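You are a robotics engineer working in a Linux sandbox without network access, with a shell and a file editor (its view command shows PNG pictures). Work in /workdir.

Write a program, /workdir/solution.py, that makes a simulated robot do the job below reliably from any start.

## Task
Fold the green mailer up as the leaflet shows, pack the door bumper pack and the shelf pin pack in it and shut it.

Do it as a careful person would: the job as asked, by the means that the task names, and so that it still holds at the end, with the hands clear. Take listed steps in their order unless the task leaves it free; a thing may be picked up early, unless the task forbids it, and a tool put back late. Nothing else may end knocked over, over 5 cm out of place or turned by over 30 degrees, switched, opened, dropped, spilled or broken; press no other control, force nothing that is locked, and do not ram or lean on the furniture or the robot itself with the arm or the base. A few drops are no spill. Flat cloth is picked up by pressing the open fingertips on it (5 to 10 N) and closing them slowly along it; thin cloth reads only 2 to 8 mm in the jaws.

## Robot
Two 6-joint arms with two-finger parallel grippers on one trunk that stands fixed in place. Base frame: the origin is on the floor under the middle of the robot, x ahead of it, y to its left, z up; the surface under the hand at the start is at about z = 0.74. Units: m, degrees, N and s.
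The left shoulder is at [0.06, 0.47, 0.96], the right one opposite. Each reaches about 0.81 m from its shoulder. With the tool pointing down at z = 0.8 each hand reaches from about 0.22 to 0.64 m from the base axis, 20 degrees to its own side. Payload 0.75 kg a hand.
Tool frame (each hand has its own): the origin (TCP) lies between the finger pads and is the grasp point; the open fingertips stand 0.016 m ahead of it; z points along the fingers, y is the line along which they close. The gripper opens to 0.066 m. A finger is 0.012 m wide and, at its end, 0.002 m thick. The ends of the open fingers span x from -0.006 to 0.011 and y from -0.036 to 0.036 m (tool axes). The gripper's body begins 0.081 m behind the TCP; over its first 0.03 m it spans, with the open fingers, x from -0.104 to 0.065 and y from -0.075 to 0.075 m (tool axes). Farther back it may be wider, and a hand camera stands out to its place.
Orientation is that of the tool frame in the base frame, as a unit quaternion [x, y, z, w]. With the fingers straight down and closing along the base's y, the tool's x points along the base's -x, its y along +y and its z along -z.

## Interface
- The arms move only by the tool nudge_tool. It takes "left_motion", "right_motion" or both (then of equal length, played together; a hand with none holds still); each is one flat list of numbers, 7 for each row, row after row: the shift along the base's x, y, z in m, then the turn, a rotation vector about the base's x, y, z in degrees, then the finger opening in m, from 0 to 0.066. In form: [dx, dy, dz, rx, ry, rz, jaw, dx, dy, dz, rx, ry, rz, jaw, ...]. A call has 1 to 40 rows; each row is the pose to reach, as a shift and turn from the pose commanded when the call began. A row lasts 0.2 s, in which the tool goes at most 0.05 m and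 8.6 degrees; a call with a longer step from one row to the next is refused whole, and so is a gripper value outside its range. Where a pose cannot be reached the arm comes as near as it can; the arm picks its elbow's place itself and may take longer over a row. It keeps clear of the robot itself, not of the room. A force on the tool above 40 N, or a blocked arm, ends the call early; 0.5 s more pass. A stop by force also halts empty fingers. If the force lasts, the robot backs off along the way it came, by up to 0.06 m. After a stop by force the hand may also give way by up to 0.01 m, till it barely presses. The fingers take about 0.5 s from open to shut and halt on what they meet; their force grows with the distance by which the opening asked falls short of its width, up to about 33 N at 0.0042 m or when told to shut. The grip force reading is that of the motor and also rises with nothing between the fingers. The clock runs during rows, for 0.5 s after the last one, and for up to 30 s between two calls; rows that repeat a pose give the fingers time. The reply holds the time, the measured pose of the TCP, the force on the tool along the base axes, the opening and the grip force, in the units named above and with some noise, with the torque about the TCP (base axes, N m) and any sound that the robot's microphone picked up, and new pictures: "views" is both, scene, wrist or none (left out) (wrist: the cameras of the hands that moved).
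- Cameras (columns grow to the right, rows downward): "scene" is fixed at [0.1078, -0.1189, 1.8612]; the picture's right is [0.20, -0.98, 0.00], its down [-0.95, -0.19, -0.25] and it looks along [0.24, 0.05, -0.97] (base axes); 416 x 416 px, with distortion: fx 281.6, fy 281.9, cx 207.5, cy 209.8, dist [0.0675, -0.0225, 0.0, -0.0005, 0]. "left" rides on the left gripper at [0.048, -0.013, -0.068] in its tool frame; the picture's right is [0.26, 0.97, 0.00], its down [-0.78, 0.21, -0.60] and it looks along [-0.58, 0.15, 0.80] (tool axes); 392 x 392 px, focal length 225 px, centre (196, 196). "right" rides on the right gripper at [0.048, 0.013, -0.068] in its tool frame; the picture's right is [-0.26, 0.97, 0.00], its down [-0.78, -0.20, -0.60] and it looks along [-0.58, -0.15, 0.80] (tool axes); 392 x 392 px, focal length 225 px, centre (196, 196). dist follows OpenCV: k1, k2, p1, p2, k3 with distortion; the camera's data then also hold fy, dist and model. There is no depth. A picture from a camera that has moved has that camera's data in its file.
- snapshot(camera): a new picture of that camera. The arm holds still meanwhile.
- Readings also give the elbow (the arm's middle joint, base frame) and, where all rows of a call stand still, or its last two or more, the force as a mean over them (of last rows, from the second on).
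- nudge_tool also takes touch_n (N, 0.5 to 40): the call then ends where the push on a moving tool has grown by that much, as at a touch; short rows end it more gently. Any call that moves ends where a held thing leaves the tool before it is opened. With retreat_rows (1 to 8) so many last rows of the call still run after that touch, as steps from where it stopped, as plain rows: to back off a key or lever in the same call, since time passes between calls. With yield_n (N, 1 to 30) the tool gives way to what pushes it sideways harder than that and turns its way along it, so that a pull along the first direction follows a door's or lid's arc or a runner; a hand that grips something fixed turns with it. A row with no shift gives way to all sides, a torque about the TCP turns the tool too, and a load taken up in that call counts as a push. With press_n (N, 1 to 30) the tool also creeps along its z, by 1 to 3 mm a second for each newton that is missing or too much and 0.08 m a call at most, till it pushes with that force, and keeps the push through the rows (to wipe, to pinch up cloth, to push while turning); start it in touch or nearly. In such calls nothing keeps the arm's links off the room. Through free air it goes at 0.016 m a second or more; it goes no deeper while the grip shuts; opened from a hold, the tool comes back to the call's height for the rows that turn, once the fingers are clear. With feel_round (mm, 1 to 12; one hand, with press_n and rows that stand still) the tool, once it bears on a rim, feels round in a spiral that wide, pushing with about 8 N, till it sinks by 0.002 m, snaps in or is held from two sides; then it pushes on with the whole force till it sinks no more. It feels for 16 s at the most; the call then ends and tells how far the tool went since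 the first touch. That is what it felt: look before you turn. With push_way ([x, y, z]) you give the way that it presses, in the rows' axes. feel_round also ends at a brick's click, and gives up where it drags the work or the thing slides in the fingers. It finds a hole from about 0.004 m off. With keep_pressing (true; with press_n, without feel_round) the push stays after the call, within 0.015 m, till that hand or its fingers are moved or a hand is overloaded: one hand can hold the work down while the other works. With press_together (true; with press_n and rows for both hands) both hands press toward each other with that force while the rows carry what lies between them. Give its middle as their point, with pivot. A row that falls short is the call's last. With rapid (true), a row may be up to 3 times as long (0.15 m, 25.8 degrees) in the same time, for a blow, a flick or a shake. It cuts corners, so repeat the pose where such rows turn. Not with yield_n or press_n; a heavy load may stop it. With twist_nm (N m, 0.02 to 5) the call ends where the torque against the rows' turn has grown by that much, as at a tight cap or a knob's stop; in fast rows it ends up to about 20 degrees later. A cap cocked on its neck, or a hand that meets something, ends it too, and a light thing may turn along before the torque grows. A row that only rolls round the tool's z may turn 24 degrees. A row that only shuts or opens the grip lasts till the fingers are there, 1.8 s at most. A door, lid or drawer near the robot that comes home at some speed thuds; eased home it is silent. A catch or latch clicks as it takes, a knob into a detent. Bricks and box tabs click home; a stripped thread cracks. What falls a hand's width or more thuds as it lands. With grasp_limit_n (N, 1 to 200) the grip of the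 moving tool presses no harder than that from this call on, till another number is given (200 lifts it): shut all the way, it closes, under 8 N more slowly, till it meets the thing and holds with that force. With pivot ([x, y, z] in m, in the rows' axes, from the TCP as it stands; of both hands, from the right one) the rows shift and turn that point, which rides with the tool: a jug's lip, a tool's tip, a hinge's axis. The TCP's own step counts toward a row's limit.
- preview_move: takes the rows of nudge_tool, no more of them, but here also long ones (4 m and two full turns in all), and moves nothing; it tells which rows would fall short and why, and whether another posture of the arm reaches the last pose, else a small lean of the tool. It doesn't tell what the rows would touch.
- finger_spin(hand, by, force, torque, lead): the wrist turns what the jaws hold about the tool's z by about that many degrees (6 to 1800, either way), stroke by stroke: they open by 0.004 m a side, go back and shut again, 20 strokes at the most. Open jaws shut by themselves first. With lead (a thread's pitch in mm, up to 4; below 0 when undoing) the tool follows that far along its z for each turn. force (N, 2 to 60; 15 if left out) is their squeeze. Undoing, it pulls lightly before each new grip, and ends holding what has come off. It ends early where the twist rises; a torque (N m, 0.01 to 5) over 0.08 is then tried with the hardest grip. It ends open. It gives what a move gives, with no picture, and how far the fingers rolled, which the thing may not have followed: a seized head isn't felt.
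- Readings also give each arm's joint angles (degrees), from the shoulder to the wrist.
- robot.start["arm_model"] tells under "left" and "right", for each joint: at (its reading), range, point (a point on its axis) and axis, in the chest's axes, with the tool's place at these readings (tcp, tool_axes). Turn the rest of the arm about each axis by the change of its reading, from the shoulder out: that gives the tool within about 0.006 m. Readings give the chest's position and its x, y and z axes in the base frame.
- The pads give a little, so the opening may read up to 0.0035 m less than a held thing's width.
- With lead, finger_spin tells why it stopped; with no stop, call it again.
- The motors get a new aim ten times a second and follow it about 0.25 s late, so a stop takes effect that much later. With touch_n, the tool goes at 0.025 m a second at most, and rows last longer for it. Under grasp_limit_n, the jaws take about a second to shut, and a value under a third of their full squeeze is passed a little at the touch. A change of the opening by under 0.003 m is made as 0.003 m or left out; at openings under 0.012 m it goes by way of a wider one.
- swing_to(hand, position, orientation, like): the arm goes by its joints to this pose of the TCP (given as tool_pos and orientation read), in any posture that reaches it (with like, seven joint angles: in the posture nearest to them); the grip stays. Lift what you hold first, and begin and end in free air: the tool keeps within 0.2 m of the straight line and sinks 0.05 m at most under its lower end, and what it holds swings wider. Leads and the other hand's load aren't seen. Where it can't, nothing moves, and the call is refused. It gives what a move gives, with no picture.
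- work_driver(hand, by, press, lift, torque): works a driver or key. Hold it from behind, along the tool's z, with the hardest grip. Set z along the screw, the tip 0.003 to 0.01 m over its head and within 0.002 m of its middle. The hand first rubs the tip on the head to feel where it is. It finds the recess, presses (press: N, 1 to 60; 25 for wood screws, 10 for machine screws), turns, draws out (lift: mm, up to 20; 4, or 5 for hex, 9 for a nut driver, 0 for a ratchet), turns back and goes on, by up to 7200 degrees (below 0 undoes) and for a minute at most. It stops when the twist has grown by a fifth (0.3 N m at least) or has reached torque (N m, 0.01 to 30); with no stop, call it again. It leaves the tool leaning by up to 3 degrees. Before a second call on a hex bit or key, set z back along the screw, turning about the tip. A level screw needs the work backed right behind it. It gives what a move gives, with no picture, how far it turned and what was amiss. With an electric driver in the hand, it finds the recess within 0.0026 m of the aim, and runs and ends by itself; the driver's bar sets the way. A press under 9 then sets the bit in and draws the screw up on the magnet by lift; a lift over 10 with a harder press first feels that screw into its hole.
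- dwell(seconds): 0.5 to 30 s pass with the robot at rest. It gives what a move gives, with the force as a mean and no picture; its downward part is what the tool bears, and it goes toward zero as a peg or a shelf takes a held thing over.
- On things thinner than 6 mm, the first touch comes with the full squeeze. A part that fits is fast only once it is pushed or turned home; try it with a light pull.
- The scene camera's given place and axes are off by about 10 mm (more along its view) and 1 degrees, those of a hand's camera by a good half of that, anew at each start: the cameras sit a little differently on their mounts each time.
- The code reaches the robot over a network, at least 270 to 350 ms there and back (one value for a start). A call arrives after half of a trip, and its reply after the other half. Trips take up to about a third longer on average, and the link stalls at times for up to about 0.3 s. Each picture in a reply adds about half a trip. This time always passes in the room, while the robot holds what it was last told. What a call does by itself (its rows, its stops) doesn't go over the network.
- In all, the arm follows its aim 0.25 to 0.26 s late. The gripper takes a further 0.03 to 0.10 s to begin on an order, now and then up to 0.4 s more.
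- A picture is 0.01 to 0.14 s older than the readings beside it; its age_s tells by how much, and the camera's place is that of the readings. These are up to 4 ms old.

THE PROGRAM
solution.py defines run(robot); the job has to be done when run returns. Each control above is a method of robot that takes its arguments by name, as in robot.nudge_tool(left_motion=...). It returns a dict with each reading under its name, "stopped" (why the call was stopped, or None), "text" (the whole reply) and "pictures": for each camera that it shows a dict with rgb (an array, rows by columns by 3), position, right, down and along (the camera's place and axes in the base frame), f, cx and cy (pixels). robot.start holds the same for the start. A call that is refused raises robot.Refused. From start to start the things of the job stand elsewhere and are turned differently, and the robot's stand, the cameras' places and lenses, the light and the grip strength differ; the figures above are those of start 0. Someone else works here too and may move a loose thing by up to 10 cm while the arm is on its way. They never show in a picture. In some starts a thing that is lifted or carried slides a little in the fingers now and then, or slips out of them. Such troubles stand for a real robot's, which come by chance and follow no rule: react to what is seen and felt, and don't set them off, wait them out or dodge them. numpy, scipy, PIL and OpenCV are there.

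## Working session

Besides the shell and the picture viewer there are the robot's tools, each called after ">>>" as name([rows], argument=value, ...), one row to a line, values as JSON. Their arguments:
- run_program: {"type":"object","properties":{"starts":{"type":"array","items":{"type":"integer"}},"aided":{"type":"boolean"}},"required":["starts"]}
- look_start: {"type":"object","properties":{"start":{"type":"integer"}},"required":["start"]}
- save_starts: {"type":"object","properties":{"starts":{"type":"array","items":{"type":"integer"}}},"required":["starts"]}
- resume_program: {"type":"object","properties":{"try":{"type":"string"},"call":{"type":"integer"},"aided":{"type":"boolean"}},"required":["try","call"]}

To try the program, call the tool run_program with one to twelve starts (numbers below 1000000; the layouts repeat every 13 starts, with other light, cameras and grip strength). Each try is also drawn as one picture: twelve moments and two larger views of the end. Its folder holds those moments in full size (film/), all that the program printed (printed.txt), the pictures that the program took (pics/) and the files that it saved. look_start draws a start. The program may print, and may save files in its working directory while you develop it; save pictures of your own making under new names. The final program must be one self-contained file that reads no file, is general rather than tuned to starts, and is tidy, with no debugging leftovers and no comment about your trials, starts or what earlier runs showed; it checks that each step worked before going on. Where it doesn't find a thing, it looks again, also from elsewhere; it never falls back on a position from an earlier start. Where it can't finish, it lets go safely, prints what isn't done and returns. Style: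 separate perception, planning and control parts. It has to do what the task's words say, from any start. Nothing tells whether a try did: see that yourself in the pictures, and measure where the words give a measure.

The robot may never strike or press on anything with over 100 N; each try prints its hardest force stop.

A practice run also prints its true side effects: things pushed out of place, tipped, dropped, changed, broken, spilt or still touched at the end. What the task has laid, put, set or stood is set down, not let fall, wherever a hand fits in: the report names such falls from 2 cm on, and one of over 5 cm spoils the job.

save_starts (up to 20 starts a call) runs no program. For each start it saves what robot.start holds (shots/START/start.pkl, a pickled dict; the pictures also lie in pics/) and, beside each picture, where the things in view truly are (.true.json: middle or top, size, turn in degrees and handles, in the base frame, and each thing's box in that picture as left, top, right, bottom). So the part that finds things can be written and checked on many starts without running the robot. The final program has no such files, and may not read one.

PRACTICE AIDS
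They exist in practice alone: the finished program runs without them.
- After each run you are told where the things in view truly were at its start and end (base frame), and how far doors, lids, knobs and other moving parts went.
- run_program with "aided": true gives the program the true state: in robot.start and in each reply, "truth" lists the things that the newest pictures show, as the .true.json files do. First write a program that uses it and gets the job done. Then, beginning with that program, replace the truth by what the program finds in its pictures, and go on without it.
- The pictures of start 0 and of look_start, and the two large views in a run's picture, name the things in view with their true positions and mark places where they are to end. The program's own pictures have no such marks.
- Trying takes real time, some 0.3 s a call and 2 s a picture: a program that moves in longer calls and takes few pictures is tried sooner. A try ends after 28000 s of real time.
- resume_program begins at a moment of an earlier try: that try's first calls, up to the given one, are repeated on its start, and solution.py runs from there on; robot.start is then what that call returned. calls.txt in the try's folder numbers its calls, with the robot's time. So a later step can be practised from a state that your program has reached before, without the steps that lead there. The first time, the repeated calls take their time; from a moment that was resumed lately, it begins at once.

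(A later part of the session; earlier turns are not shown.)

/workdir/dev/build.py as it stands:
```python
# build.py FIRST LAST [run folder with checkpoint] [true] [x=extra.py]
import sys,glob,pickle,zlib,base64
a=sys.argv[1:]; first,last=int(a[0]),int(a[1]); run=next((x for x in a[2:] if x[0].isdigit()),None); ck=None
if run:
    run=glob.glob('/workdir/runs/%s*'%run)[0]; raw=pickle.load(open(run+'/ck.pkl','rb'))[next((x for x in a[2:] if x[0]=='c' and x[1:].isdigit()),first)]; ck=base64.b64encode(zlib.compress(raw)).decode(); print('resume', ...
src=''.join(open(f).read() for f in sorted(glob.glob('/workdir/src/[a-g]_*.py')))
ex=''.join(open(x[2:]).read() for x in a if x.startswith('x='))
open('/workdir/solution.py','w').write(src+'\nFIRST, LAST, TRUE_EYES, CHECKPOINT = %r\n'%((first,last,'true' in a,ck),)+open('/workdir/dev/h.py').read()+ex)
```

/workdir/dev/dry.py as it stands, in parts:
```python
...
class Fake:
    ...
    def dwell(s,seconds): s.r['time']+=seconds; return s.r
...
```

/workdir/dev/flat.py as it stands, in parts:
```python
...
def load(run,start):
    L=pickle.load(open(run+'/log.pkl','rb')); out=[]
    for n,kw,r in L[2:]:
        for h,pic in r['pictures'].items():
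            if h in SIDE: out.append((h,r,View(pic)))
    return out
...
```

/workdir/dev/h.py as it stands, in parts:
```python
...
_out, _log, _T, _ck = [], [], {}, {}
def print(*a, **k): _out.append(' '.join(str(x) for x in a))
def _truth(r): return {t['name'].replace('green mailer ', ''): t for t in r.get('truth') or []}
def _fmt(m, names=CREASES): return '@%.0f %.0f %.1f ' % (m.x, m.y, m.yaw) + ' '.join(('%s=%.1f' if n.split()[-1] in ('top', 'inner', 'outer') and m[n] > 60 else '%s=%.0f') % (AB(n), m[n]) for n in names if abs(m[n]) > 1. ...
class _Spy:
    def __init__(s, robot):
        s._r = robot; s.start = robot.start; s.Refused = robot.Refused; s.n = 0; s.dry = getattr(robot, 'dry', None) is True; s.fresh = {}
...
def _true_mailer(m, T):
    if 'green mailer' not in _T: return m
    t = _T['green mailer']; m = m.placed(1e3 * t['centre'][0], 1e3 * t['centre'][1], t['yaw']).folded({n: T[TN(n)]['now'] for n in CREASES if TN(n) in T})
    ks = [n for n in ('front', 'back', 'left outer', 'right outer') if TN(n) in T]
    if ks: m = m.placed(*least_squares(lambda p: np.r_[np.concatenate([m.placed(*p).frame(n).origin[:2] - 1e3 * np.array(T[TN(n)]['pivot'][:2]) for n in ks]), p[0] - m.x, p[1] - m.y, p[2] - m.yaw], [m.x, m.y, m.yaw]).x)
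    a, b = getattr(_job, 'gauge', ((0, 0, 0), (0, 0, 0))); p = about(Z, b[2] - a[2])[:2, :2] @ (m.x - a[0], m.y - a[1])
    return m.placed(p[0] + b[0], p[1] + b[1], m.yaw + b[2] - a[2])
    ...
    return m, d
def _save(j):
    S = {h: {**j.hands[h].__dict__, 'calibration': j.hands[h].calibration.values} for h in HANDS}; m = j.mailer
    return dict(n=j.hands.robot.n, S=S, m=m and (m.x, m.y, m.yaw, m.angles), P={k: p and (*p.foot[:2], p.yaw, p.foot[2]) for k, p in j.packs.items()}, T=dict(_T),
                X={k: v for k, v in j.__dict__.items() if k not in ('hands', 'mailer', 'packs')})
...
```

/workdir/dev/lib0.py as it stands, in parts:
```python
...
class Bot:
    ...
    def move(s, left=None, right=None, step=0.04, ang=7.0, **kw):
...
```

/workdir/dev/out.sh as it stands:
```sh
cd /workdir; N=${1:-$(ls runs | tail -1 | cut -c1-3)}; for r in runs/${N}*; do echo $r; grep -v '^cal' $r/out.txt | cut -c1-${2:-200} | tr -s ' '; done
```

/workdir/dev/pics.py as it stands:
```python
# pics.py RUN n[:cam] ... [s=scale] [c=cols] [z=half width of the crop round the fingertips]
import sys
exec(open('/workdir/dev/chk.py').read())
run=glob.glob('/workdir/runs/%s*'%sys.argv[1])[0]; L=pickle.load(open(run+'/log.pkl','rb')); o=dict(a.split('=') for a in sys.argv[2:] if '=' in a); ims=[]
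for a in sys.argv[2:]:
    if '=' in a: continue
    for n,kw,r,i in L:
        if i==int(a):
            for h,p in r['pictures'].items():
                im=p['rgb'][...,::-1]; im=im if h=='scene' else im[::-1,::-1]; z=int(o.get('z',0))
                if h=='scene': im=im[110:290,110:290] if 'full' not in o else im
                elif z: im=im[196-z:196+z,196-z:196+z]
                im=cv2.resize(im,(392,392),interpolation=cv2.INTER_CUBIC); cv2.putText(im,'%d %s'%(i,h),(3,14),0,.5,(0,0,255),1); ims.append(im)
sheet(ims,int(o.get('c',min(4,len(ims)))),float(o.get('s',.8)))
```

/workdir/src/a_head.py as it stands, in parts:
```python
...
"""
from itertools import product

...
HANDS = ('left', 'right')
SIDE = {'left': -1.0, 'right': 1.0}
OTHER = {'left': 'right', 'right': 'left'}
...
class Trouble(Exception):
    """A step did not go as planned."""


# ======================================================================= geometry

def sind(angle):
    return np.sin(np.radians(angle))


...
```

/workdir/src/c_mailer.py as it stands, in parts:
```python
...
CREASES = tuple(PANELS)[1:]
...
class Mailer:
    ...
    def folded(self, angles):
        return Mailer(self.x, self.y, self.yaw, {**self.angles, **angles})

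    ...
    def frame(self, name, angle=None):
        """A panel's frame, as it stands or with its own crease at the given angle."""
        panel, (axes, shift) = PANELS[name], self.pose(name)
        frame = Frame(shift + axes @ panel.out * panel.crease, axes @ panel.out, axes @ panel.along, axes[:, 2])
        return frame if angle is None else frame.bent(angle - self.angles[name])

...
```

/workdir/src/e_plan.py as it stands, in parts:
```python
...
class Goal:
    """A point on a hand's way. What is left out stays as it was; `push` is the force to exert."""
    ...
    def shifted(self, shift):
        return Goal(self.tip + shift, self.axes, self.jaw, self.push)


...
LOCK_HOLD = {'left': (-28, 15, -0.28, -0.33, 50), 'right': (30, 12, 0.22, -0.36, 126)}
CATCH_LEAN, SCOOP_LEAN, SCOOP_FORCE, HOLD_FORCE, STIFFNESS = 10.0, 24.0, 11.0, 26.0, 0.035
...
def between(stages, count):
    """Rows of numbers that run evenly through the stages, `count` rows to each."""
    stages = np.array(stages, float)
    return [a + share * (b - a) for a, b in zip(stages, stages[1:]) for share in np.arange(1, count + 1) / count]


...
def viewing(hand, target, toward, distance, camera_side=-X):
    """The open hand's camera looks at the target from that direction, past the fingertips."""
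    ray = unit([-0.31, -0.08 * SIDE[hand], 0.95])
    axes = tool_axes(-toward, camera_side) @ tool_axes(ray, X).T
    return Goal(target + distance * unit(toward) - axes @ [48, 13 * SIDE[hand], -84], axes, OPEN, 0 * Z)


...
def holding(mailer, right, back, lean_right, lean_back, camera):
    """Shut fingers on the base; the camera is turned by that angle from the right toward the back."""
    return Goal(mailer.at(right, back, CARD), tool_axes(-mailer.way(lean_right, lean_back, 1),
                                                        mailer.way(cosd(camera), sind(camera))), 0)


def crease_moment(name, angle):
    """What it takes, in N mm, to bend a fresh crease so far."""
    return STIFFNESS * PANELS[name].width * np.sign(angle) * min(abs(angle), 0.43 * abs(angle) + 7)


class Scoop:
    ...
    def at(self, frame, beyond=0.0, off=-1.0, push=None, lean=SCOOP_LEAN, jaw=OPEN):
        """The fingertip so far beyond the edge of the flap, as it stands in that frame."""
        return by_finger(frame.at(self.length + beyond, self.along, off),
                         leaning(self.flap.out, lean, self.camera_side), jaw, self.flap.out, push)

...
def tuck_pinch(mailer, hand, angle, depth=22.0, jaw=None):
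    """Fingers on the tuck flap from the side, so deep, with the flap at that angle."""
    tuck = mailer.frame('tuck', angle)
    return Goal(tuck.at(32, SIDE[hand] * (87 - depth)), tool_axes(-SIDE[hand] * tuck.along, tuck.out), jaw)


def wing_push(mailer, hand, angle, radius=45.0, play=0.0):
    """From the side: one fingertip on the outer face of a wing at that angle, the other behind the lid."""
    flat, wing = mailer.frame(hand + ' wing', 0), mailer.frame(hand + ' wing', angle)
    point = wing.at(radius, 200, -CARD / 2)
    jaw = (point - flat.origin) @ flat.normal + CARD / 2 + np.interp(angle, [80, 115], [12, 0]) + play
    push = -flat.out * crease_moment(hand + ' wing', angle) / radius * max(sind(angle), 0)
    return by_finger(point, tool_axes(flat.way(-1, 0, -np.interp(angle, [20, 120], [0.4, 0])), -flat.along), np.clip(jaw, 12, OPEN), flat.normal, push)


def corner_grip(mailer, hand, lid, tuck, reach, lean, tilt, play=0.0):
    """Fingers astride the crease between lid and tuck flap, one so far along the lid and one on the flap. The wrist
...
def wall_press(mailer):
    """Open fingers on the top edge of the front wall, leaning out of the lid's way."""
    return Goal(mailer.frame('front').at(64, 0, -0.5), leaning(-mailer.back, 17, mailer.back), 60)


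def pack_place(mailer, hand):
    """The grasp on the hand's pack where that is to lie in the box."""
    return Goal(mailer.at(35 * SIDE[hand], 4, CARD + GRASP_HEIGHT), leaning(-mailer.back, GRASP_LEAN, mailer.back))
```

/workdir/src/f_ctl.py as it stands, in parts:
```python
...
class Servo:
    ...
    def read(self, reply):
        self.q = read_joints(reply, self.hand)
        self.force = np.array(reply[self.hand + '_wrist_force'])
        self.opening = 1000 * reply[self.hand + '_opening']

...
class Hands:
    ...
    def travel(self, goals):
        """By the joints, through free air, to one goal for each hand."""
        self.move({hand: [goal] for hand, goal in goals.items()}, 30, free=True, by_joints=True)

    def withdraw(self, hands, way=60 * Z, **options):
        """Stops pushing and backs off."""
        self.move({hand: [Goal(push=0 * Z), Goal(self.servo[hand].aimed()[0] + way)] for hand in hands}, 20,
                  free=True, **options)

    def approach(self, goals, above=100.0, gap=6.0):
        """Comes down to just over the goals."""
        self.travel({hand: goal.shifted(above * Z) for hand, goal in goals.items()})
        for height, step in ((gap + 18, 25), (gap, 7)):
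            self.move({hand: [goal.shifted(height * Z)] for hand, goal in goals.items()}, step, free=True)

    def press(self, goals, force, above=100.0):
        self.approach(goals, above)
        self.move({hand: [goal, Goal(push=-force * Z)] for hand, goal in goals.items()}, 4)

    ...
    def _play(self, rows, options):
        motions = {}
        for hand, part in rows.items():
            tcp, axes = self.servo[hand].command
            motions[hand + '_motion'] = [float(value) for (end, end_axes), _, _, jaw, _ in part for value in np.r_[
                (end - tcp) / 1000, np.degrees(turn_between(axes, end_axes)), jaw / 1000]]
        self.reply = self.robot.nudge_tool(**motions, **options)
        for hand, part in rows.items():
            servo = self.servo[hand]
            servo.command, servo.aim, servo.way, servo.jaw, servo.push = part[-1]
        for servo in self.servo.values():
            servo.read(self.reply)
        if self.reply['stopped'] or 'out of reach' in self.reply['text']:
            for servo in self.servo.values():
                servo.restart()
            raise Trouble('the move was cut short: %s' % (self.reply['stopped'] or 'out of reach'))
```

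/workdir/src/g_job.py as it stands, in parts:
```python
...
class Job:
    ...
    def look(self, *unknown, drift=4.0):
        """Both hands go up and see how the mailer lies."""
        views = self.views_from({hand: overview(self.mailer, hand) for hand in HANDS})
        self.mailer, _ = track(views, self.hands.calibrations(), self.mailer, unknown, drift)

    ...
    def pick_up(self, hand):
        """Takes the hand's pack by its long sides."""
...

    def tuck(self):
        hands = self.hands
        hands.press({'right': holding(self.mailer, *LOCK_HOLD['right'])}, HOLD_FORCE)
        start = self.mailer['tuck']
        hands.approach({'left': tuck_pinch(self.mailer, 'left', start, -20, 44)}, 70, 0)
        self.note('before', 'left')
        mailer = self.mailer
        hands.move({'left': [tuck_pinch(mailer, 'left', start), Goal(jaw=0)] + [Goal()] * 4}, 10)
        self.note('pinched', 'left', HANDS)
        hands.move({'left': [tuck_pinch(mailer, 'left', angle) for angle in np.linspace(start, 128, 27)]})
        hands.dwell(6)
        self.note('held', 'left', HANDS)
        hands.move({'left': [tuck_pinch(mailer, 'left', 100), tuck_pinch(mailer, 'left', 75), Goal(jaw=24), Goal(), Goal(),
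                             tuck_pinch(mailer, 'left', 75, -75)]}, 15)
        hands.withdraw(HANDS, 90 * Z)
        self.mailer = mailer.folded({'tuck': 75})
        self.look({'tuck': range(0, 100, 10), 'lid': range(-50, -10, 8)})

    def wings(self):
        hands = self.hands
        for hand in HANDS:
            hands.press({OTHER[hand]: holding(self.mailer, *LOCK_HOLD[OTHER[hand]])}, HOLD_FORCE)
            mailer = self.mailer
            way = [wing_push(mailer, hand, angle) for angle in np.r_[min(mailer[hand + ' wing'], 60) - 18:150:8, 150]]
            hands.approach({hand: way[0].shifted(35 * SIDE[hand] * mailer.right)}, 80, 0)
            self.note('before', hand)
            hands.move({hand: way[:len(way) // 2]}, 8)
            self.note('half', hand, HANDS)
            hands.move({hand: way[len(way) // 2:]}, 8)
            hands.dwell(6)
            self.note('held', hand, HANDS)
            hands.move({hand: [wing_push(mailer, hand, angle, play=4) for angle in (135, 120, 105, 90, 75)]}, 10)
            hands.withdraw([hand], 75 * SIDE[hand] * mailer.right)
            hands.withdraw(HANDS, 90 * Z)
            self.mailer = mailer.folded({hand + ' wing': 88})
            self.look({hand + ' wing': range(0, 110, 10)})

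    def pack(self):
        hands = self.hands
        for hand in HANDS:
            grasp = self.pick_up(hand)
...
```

>>> resume_program(try="044_start4", call=406, aided=true)

```text
start 4: the program ran to its end; ended at 1247 s after 46 calls; force stops 0; side effects: none; picture: runs/046_start4/film.png
truly, at the start (base frame, m): green mailer middle [0.334, 0.038, 0.741], turned -94.0 degrees; door bumper pack middle [0.454, -0.21, 0.749], turned 110.0 degrees; green mailer inside top [0.338, 0.038, 0.743], turned -94.0 degrees; shelf pin pack middle [0.48, 0.357, 0.749], turned -172.0 degrees; green mailer right outer wall middle [0.323, -0.097, 0.741], turned to 0.0 degrees (shut 90.0, open 0.0); green mailer right wall top middle [0.321, -0.131, 0.741], turned to 0.0 degrees (shut 90.0, open 0.0); green mailer right back ear middle [0.418, -0.098, 0.741], turned to 0.0 degrees (shut 90.0, open 0.0); green mailer right inner wall middle [0.318, -0.166, 0.741], turned to 0.0 degrees (shut 90.0, open 0.0); green mailer right front ear middle [0.23, -0.083, 0.741], turned to -0.0 degrees (shut 90.0, open 0.0); green mailer back wall middle [0.429, 0.031, 0.741], turned to -0.0 degrees (shut 90.0, open 0.0); green mailer front wall middle [0.239, 0.045, 0.741], turned to 0.0 degrees (shut 90.0, open 0.0); green mailer left wall top middle [0.347, 0.207, 0.741], turned to 0.0 degrees (shut 90.0, open 0.0); green mailer right lid wing middle [0.515, -0.092, 0.741], turned to 0.0 degrees (shut 90.0, open 0.0); green mailer left inner wall middle [0.349, 0.241, 0.741], turned to 0.0 degrees (shut 90.0, open 0.0); green mailer left outer wall middle [0.344, 0.173, 0.741], turned to 0.0 degrees (shut 90.0, open 0.0); green mailer lid middle [0.523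, 0.023, 0.741], turned to -0.0 degrees (shut 90.0, open 0.0)
truly, at the end (base frame, m): green mailer middle [0.362, 0.02, 0.741], turned -89.0 degrees; door bumper pack middle [0.358, -0.371, 0.749], turned 1.0 degrees; green mailer inside top [0.366, 0.02, 0.743], turned -89.0 degrees; shelf pin pack middle [0.332, 0.455, 0.749], turned -179.0 degrees; green mailer right lid wing middle [0.453, -0.075, 0.868], turned to 80.0 degrees (shut 90.0, open 0.0); green mailer left lid wing middle [0.45, 0.116, 0.868], turned to 83.4 degrees (shut 90.0, open 0.0); green mailer right wall top middle [0.364, -0.08, 0.805], turned to 81.2 degrees (shut 90.0, open 0.0); green mailer left wall top middle [0.36, 0.12, 0.805], turned to 81.2 degrees (shut 90.0, open 0.0); green mailer tuck flap middle [0.494, 0.022, 0.922], turned to 74.3 degrees (shut 90.0, open 0.0); green mailer right outer wall middle [0.364, -0.084, 0.773], turned to 89.6 degrees (shut 90.0, open 0.0); green mailer right inner wall middle [0.364, -0.077, 0.775], turned to 98.1 degrees (shut 90.0, open 0.0); green mailer left outer wall middle [0.36, 0.123, 0.773], turned to 89.6 degrees (shut 90.0, open 0.0); green mailer left inner wall middle [0.361, 0.116, 0.775], turned to 98.0 degrees (shut 90.0, open 0.0); green mailer lid middle [0.468, 0.022, 0.851], turned to -41.0 degrees (shut 90.0, open 0.0); green mailer front wall middle [0.299, 0.019, 0.773], turned to 90.5 degrees (shut 90.0, open 0.0); green mailer back wall middle [0.427, 0.021, 0.773], turned to 89.5 degrees (shut 90.0, open 0.0)
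truly, parts that move: green mailer right outer wall turns from 90 (shut) to 0 (open) degrees: 0 at the start, 0 to 89.6 on the way, 89.6 at the end; green mailer right wall top turns from 90 (shut) to 0 (open) degrees: 0 at the start, 0 to 81.2 on the way, 81.2 at the end; green mailer right back ear turns from 90 (shut) to 0 (open) degrees: 0 at the start, 0 to 0 on the way, 0 at the end; green mailer right inner wall turns from 90 (shut) to 0 (open) degrees: 0 at the start, 0 to 98.1 on the way, 98.1 at the end; green mailer right front ear turns from 90 (shut) to 0 (open) degrees: -0 at the start, -0 to -0 on the way, -0 at the end; green mailer back wall turns from 90 (shut) to 0 (open) degrees: -0 at the start, -0 to 90.5 on the way, 89.5 at the end; green mailer front wall turns from 90 (shut) to 0 (open) degrees: 0 at the start, 0 to 90.8 on the way, 90.5 at the end; green mailer left wall top turns from 90 (shut) to 0 (open) degrees: 0 at the start, 0 to 81.2 on the way, 81.2 at the end
```

```bash
cd /workdir; sh dev/out.sh "" 250 | sed -E 's/ (l|r)(fe|be|o|t|i)=[0-9.]+//g'
```

```text
runs/046_start4
== step 12 exp call 406 t 1118
419 held @365 15 -89.4 front=90 back=90 lid=-42 tuck=74 lw=172 rw=72 | miss [-2.2 1.7 1. ] F [-3.1 -2.5 2.7] op 7.7
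422 90 @365 15 -89.3 front=90 back=89 lid=-43 tuck=74 lw=90 rw=72 | miss [ 4.7 -4.7 2.5] F [ 1. 3.4 -2.1] op 59.0
429 TRUE @365 15 -89.6 front=90 back=89 lid=-41 tuck=74 lw=83 rw=72
442 held @365 15 -89.6 front=90 back=90 lid=-40 tuck=74 lw=83 rw=166 | miss [2.7 0.4 3. ] F [ 2.3 -1.4 -0.2] op 13.2
445 90 @365 15 -89.3 front=90 back=90 lid=-44 tuck=74 lw=83 rw=90 | miss [-6.7 -4.7 4.1] F [-1.3 2.2 -1.6] op 59.4
452 TRUE @365 15 -89.5 front=90 back=90 lid=-41 tuck=74 lw=83 rw=80
== end call 452 t 1246
```

```bash
cd /workdir
cat > dev/e21.py <<'E'

def _exp(self):
    hands = self.hands
    mailer = self.mailer = _true_mailer(self.mailer, _T)
    grip = lambda *row: corner_grip(mailer, 'left', *row)
    try:
        hands.move({'left': [grip(*row) for row in between([(54, 116, 38, 15, 22, 2), (72, 114, 38, 15, 22, 6)], 9)]}, 8)
    except Trouble as e:
        print(e)
    self.note('in', 'left', HANDS)
    hands.move({'left': [grip(*row) for row in between([(72, 114, 38, 15, 22, 6), (75, 100, 38, 10, 22, 20), (83, 90, 38, 5, 22, 30)], 6)]}, 8)
    self.note('83', 'left', HANDS)
    hands.move({'left': [grip(90, 90, 38, 0, 22, 30), Goal(), Goal()]}, 4)
    self.note('90', 'left', HANDS)
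    hands.move({'left': [Goal(push=-12 * Z), Goal(), Goal()]}, 8)
    self.note('home', 'left', HANDS)
    hands.withdraw(['left'], 90 * Z)
    self.mailer = mailer.folded({'lid': 90, 'tuck': 90})
    self.look()
    hands.dwell(20)
    self.look()
Job._exp = _exp
Job.steps = lambda self: [('exp', self._exp)] * 20
E
python3 dev/build.py 13 13 045 c476 true x=dev/e21.py; python3 dev/dry.py 4 | tail -10
```

```text
resume 045_start4 call 476
== step 13 exp call 476 t 0
   1 _exp hands.move({'left': [grip(*row) for row in between :: l.tip/lid -1 l.fing/lid -1 l.fing/lw 0
   2 _exp hands.move({'left': [grip(*row) for row in between :: l.fing/lid -1 l.fing/lw 0 l.carr/tuck 9 l.carr/lw 6
   3 _exp hands.move({'left': [grip(90, 90, 38, 0, 22, 30),  :: l.carr/lid 1 l.carr/lw 6
   5 _exp hands.withdraw(['left'], 90 * Z) :: l.carr/lid 1 l.carr/lw 6 l.fing/lid -1 l.tip/lid 3
== end call 488 t 40
dry 7 calls 40 s
```

>>> resume_program(try="045_start4", call=476, aided=true)

```text
start 4: the program ran to its end; ended at 1317 s after 20 calls; force stops 0; side effects: none; picture: runs/047_start4/film.png
truly, at the start (base frame, m): green mailer middle [0.334, 0.038, 0.741], turned -94.0 degrees; door bumper pack middle [0.454, -0.21, 0.749], turned 110.0 degrees; green mailer inside top [0.338, 0.038, 0.743], turned -94.0 degrees; shelf pin pack middle [0.48, 0.357, 0.749], turned -172.0 degrees; green mailer right outer wall middle [0.323, -0.097, 0.741], turned to 0.0 degrees (shut 90.0, open 0.0); green mailer right wall top middle [0.321, -0.131, 0.741], turned to 0.0 degrees (shut 90.0, open 0.0); green mailer right back ear middle [0.418, -0.098, 0.741], turned to 0.0 degrees (shut 90.0, open 0.0); green mailer right inner wall middle [0.318, -0.166,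 0.741], turned to 0.0 degrees (shut 90.0, open 0.0); green mailer right front ear middle [0.23, -0.083, 0.741], turned to -0.0 degrees (shut 90.0, open 0.0); green mailer back wall middle [0.429, 0.031, 0.741], turned to -0.0 degrees (shut 90.0, open 0.0); green mailer front wall middle [0.239, 0.045, 0.741], turned to 0.0 degrees (shut 90.0, open 0.0); green mailer left wall top middle [0.347, 0.207, 0.741], turned to 0.0 degrees (shut 90.0, open 0.0); green mailer right lid wing middle [0.515, -0.092, 0.741], turned to 0.0 degrees (shut 90.0, open 0.0); green mailer left inner wall middle [0.349, 0.241, 0.741], turned to 0.0 degrees (shut 90.0, open 0.0); green mailer left outer wall middle [0.344, 0.173, 0.741], turned to 0.0 degrees (shut 90.0, open 0.0); green mailer lid middle [0.523, 0.023, 0.741], turned to -0.0 degrees (shut 90.0, open 0.0)
truly, at the end (base frame, m): green mailer right wall top middle [0.357, -0.073, 0.804], turned to 94.8 degrees (shut 90.0, open 0.0); green mailer left wall top middle [0.342, 0.127, 0.805], turned to 83.6 degrees (shut 90.0, open 0.0); green mailer right lid wing middle [0.356, -0.066, 0.779], turned to 88.0 degrees (shut 90.0, open 0.0); green mailer left lid wing middle [0.343, 0.119, 0.779], turned to 89.1 degrees (shut 90.0, open 0.0); green mailer right outer wall middle [0.357, -0.076, 0.773], turned to 89.6 degrees (shut 90.0, open 0.0); green mailer left outer wall middle [0.342, 0.13, 0.773], turned to 89.6 degrees (shut 90.0, open 0.0); green mailer right inner wall middle [0.357, -0.07, 0.773], turned to 85.4 degrees (shut 90.0, open 0.0); green mailer left inner wall middle [0.343, 0.123, 0.774], turned to 95.7 degrees (shut 90.0, open 0.0); green mailer lid middle [0.35, 0.027, 0.802], turned to 90.9 degrees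 (shut 90.0, open 0.0); green mailer front wall middle [0.285, 0.022, 0.773], turned to 89.2 degrees (shut 90.0, open 0.0); green mailer tuck flap middle [0.288, 0.022, 0.772], turned to 88.7 degrees (shut 90.0, open 0.0); green mailer back wall middle [0.413, 0.032, 0.773], turned to 91.2 degrees (shut 90.0, open 0.0); mailer leaflet middle [0.674, -0.296, 0.873], turned -100.0 degrees
truly, parts that move: green mailer right outer wall turns from 90 (shut) to 0 (open) degrees: 0 at the start, 0 to 89.6 on the way, 89.6 at the end; green mailer right wall top turns from 90 (shut) to 0 (open) degrees: 0 at the start, 0 to 94.9 on the way, 94.8 at the end; green mailer right back ear turns from 90 (shut) to 0 (open) degrees: 0 at the start, 0 to 0 on the way, 0 at the end; green mailer right inner wall turns from 90 (shut) to 0 (open) degrees: 0 at the start, 0 to 98.1 on the way, 85.4 at the end; green mailer right front ear turns from 90 (shut) to 0 (open) degrees: -0 at the start, -0 to 89.6 on the way, 89.6 at the end; green mailer back wall turns from 90 (shut) to 0 (open) degrees: -0 at the start, -0 to 91.2 on the way, 91.2 at the end; green mailer front wall turns from 90 (shut) to 0 (open) degrees: 0 at the start, 0 to 90.5 on the way, 89.2 at the end; green mailer left wall top turns from 90 (shut) to 0 (open) degrees: 0 at the start, 0 to 83.6 on the way, 83.6 at the end
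```

```bash
cd /workdir; sh dev/out.sh "" 250 | sed -E 's/ (l|r)(fe|be|o)=[0-9.]+//g'
```

```text
runs/047_start4
== step 13 exp call 476 t 1271
479 in @356 20 -86.6 front=90 back=91 lid=72 tuck=118 lt=83.6 li=95.7 lw=89 rt=94.9 ri=85.4 rw=88 | miss [ 2.3 1.3 -0.5] F [0.3 1.3 5.2] op 42.9
482 83 @353 23 -86.3 front=90 back=91 lid=84 tuck=95 lt=83.6 li=95.7 lw=89 rt=94.9 rw=88 | miss [-0. 3.4 -0.9] F [-1.7 -0.2 4.1] op 65.1
485 90 @353 23 -86.3 front=89 back=91 lid=91 tuck=89 lt=83.6 li=95.7 lw=89 rt=94.9 rw=88 | miss [-0. 3.1 1.4] F [-1.2 -0.7 2. ] op 65.1
488 home @353 23 -86.3 front=89 back=91 lid=91 tuck=89 lt=83.6 li=95.7 lw=89 rt=94.8 rw=88 | miss [1. 2.4 1.2] F [ 0.2 -0.9 10.8] op 64.9
492 TRUE @353 23 -86.3 front=89 back=91 lid=91 tuck=89 lt=83.6 li=95.7 lw=89 rt=94.8 ri=85.4 rw=88
496 TRUE @353 23 -86.3 front=89 back=91 lid=91 tuck=89 lt=83.6 li=95.7 lw=89 rt=94.8 ri=85.4 rw=88
== end call 496 t 1316
```

```bash
cd /workdir
python3 dev/pics.py 047 479 482 485 495 496 c=3 s=0.9; python3 - <<'E'
import pickle
L=pickle.load(open('runs/047_start4/log.pkl','rb'))
for n,kw,r,i in L:
    if n!='snapshot': print(i,r.get('heard'),r.get('stopped'),r.get('left_grip_force'))
E
```

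```text
0 None None 2.4
477 None None 4.3
480 None None 1.1
483 None None 0.7
486 None None 0.0
489 None None 0.0
490 None None 0.0
493 None None 0.1
494 None None 0.2
```

View /workdir/v/m.png

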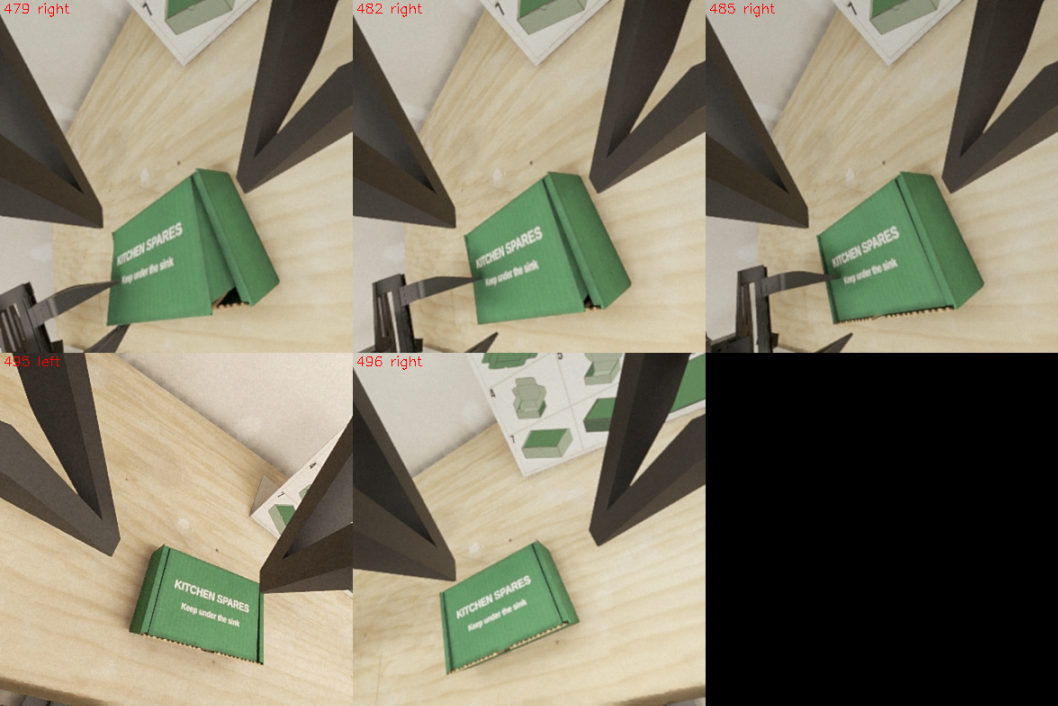

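```bash
cd /workdir; cp -r src /tmp/src_047; python3 - <<'E'
s=open('src/e_plan.py').read()
s=s.replace("push = -flat.out * crease_moment(hand + ' wing', angle) / radius * max(sind(angle), 0)","push = -flat.out * crease_moment(hand + ' wing', angle) / radius * max(sind(angle), 0) * (play == 0)")
open('src/e_plan.py','w').write(s)
s=open('src/a_head.py').read()
s=s.replace('''    """A step did not go as planned."""
''','''    """A step did not go as planned."""


class Slipped(Trouble):
    """A move ended because what was between the fingers left them."""
''').replace("from itertools import product","from contextlib import suppress\nfrom itertools import product")
open('src/a_head.py','w').write(s)
s=open('src/f_ctl.py').read()
s=s.replace("""            raise Trouble('the move was cut short: %s' % (self.reply['stopped'] or 'out of reach'))""","""            why = self.reply['stopped'] or 'out of reach'
            raise (Slipped if 'left the tool' in why else Trouble)('the move was cut short: %s' % why)""")
open('src/f_ctl.py','w').write(s)
s=open('src/g_job.py').read()
i=s.index("    def tuck(self):")
s=s[:i]+'''    def tuck(self):
        hands = self.hands
        hands.press({'right': holding(self.mailer, *LOCK_HOLD['right'])}, HOLD_FORCE)
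        mailer, start = self.mailer, self.mailer['tuck']
        hands.approach({'left': tuck_pinch(mailer, 'left', start, -20, 44)}, 70, 0)
        hands.move({'left': [tuck_pinch(mailer, 'left', start), Goal(jaw=0)] + [Goal()] * 4}, 10)
        hands.move({'left': [tuck_pinch(mailer, 'left', angle) for angle in np.linspace(start, 126, 27)]})
        hands.dwell(6)
        self.note('held', 'left', HANDS)
        hands.move({'left': [tuck_pinch(mailer, 'left', 100), tuck_pinch(mailer, 'left', 75), Goal(jaw=24), Goal(), Goal(),
                             tuck_pinch(mailer, 'left', 75, -75)]}, 15)
        hands.withdraw(HANDS, 90 * Z)
        self.mailer = mailer.folded({'tuck': 74})
        self.look({'tuck': range(0, 100, 10), 'lid': range(-50, -10, 8)})

    def wings(self):
        hands = self.hands
        for hand in HANDS:
            hands.press({OTHER[hand]: holding(self.mailer, *LOCK_HOLD[OTHER[hand]])}, HOLD_FORCE)
            mailer = self.mailer
            way = [wing_push(mailer, hand, angle) for angle in np.r_[min(mailer[hand + ' wing'], 60) - 18:150:8, 150]]
            hands.approach({hand: way[0].shifted(35 * SIDE[hand] * mailer.right)}, 80, 0)
            hands.move({hand: way}, 8)
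            flat = wing_push(mailer, hand, 166).shifted(-4 * mailer.frame('lid').normal)
            hands.move({hand: [Goal(flat.tip, jaw=0, push=0 * Z)] + [Goal()] * 7}, 8, grasp_limit_n=18)
            hands.dwell(7)
            self.note('held', hand)
            hands.move({hand: [wing_push(mailer, hand, angle, play=4) for angle in (150, 135, 120, 105, 90, 75)]}, 10, grasp_limit_n=200)
            hands.withdraw([hand], 75 * SIDE[hand] * mailer.right)
            hands.withdraw(HANDS, 90 * Z)
            self.mailer = mailer.folded({hand + ' wing': 83})
            self.look({hand + ' wing': range(0, 110, 10)})

    def pack(self):
        hands = self.hands
        for hand in HANDS:
            grasp = self.pick_up(hand)
            place = pack_place(self.mailer, hand)
            hands.move({hand: [Goal(grasp.tip + 20 * Z)]}, 10)
            hands.travel({hand: Goal(self.mailer.at(200 * SIDE[hand], 0, 100), place.axes)})
            hands.move({hand: [place.shifted(88 * Z)]}, 20, free=True)
            self.note('over', hand, HANDS)
            hands.move({hand: [place.shifted(8 * Z)]}, 15, free=True)
            hands.move({hand: [place, Goal(), Goal(jaw=hands[hand].opening + 9), Goal(), Goal()]}, 3)
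            hands.withdraw([hand], 110 * Z, grasp_limit_n=200)
            self.note('packed', hand)
            self.look()

    def shut(self):
        hands, mailer = self.hands, self.mailer
        lid, tuck = mailer['lid'], mailer['tuck']
        hands.press({'right': wall_press(mailer)}, 10)
        stages = [(lid - 4, tuck, 20, -86, 72, 12), (10, tuck + 8, 26, -38, 52, 0), (40, 102, 32, -5, 32, 0), (56, 116, 38, 15, 22, 0),
                  (72, 116, 38, 15, 22, 2), (75, 100, 38, 10, 22, 20), (90, 90, 38, 0, 22, 30)]
        ways = [[corner_grip(mailer, 'left', *row) for row in between(pair, 8)] for pair in zip(stages, stages[1:])]
        first = corner_grip(mailer, 'left', *stages[0])
        hands.approach({'left': first.shifted(-70 * mailer.right)}, 40, 0)
        hands.move({'left': [first] + ways[0] + [Goal(push=-3 * Z)]}, 8)
        hands.withdraw(['right'], mailer.way(110, -10, 70))
        hands.travel({'right': viewing('right', mailer.at(40, 0, 80), mailer.way(1, -0.1, 0.9), 230)})
        for way in ways[1:]:
            with suppress(Slipped):
                hands.move({'left': way}, 8)
            self.note('lid', 'left', ['right'])
        hands.move({'left': [Goal(ways[-1][-1].tip, push=-12 * Z)]}, 8)
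        hands.dwell(6)
        hands.withdraw(['left'], 90 * Z)
        self.mailer = mailer.folded({'lid': 90, 'tuck': 90})
        self.look()
        hands.dwell(20)
        self.look()
'''
open('src/g_job.py','w').write(s)
s=open('dev/h.py').read()
s=s.replace("""def _save(j):""","""_find_pack = find_pack
def find_pack(name, views, cals, *a, **k):
    p = _find_pack(name, views, cals, *a, **k); t = _T.get(name)
    if t and len(views) < 3: print(_job.hands.robot.n, 'PACK', name[:5], 'true', np.round(1e3 * np.array(t['centre'])), t['yaw'], t.get('tilt'), 'seen', p and (np.round(p.foot[:2]), round(p.yaw)))
    return p
def _save(j):""")
s=s.replace("""def _fmt(m, names=CREASES): return""","""def _fmt(m, names=CREASES):
    if m['left top'] > 60 and m['right top'] > 60 and getattr(_job, 'quiet', 0): names = [n for n in names if n.split()[-1] not in ('ear', 'outer', 'inner')]
    return""")
s=s.replace("""            step()
""","""            j.quiet = i > 9; step()
""")
open('dev/h.py','w').write(s)
E
python3 dev/build.py 0 13 true; for n in 0 4 7; do python3 dev/dry.py $n | grep -E "Trouble|Error|dry|PLATE|LEAF|HANDS|roll|elbow|table" | cut -c1-190; done
```

```text
   59 back_wall>drag hands.withdraw(HANDS, 100 * Z) :: l.carr/front 4 l.carr/lfe 4 l.fing/front -1 l.fing/lfe -1 l.tip/front 1
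   191 second_side>lock_side hands.move({hand: way}, 8) :: l.rail/li 9 HANDS 29
   192 second_side>lock_side hands.move({hand: [Goal(way[-1].tip + share * (shu :: HANDS 28 l.tip/lfe -1 l.tip/lbe -1
dry 289 calls 1147 s
   59 back_wall>drag hands.withdraw(HANDS, 100 * Z) :: l.carr/front 4 l.carr/lfe 4 l.fing/front -1 l.fing/lfe -1 l.tip/front 1
   191 second_side>lock_side hands.move({hand: way}, 8) :: l.rail/li 9 HANDS 29
   192 second_side>lock_side hands.move({hand: [Goal(way[-1].tip + share * (shu :: HANDS 28 l.tip/lfe -1 l.tip/lbe -1
dry 289 calls 1148 s
   59 back_wall>drag hands.withdraw(HANDS, 100 * Z) :: l.carr/front 4 l.carr/lfe 4 l.fing/front -1 l.fing/lfe -1 l.tip/front 1
   191 second_side>lock_side hands.move({hand: way}, 8) :: l.rail/li 9 HANDS 29
   192 second_side>lock_side hands.move({hand: [Goal(way[-1].tip + share * (shu :: HANDS 28 l.tip/lfe -1 l.tip/lbe -1
dry 289 calls 1152 s
```

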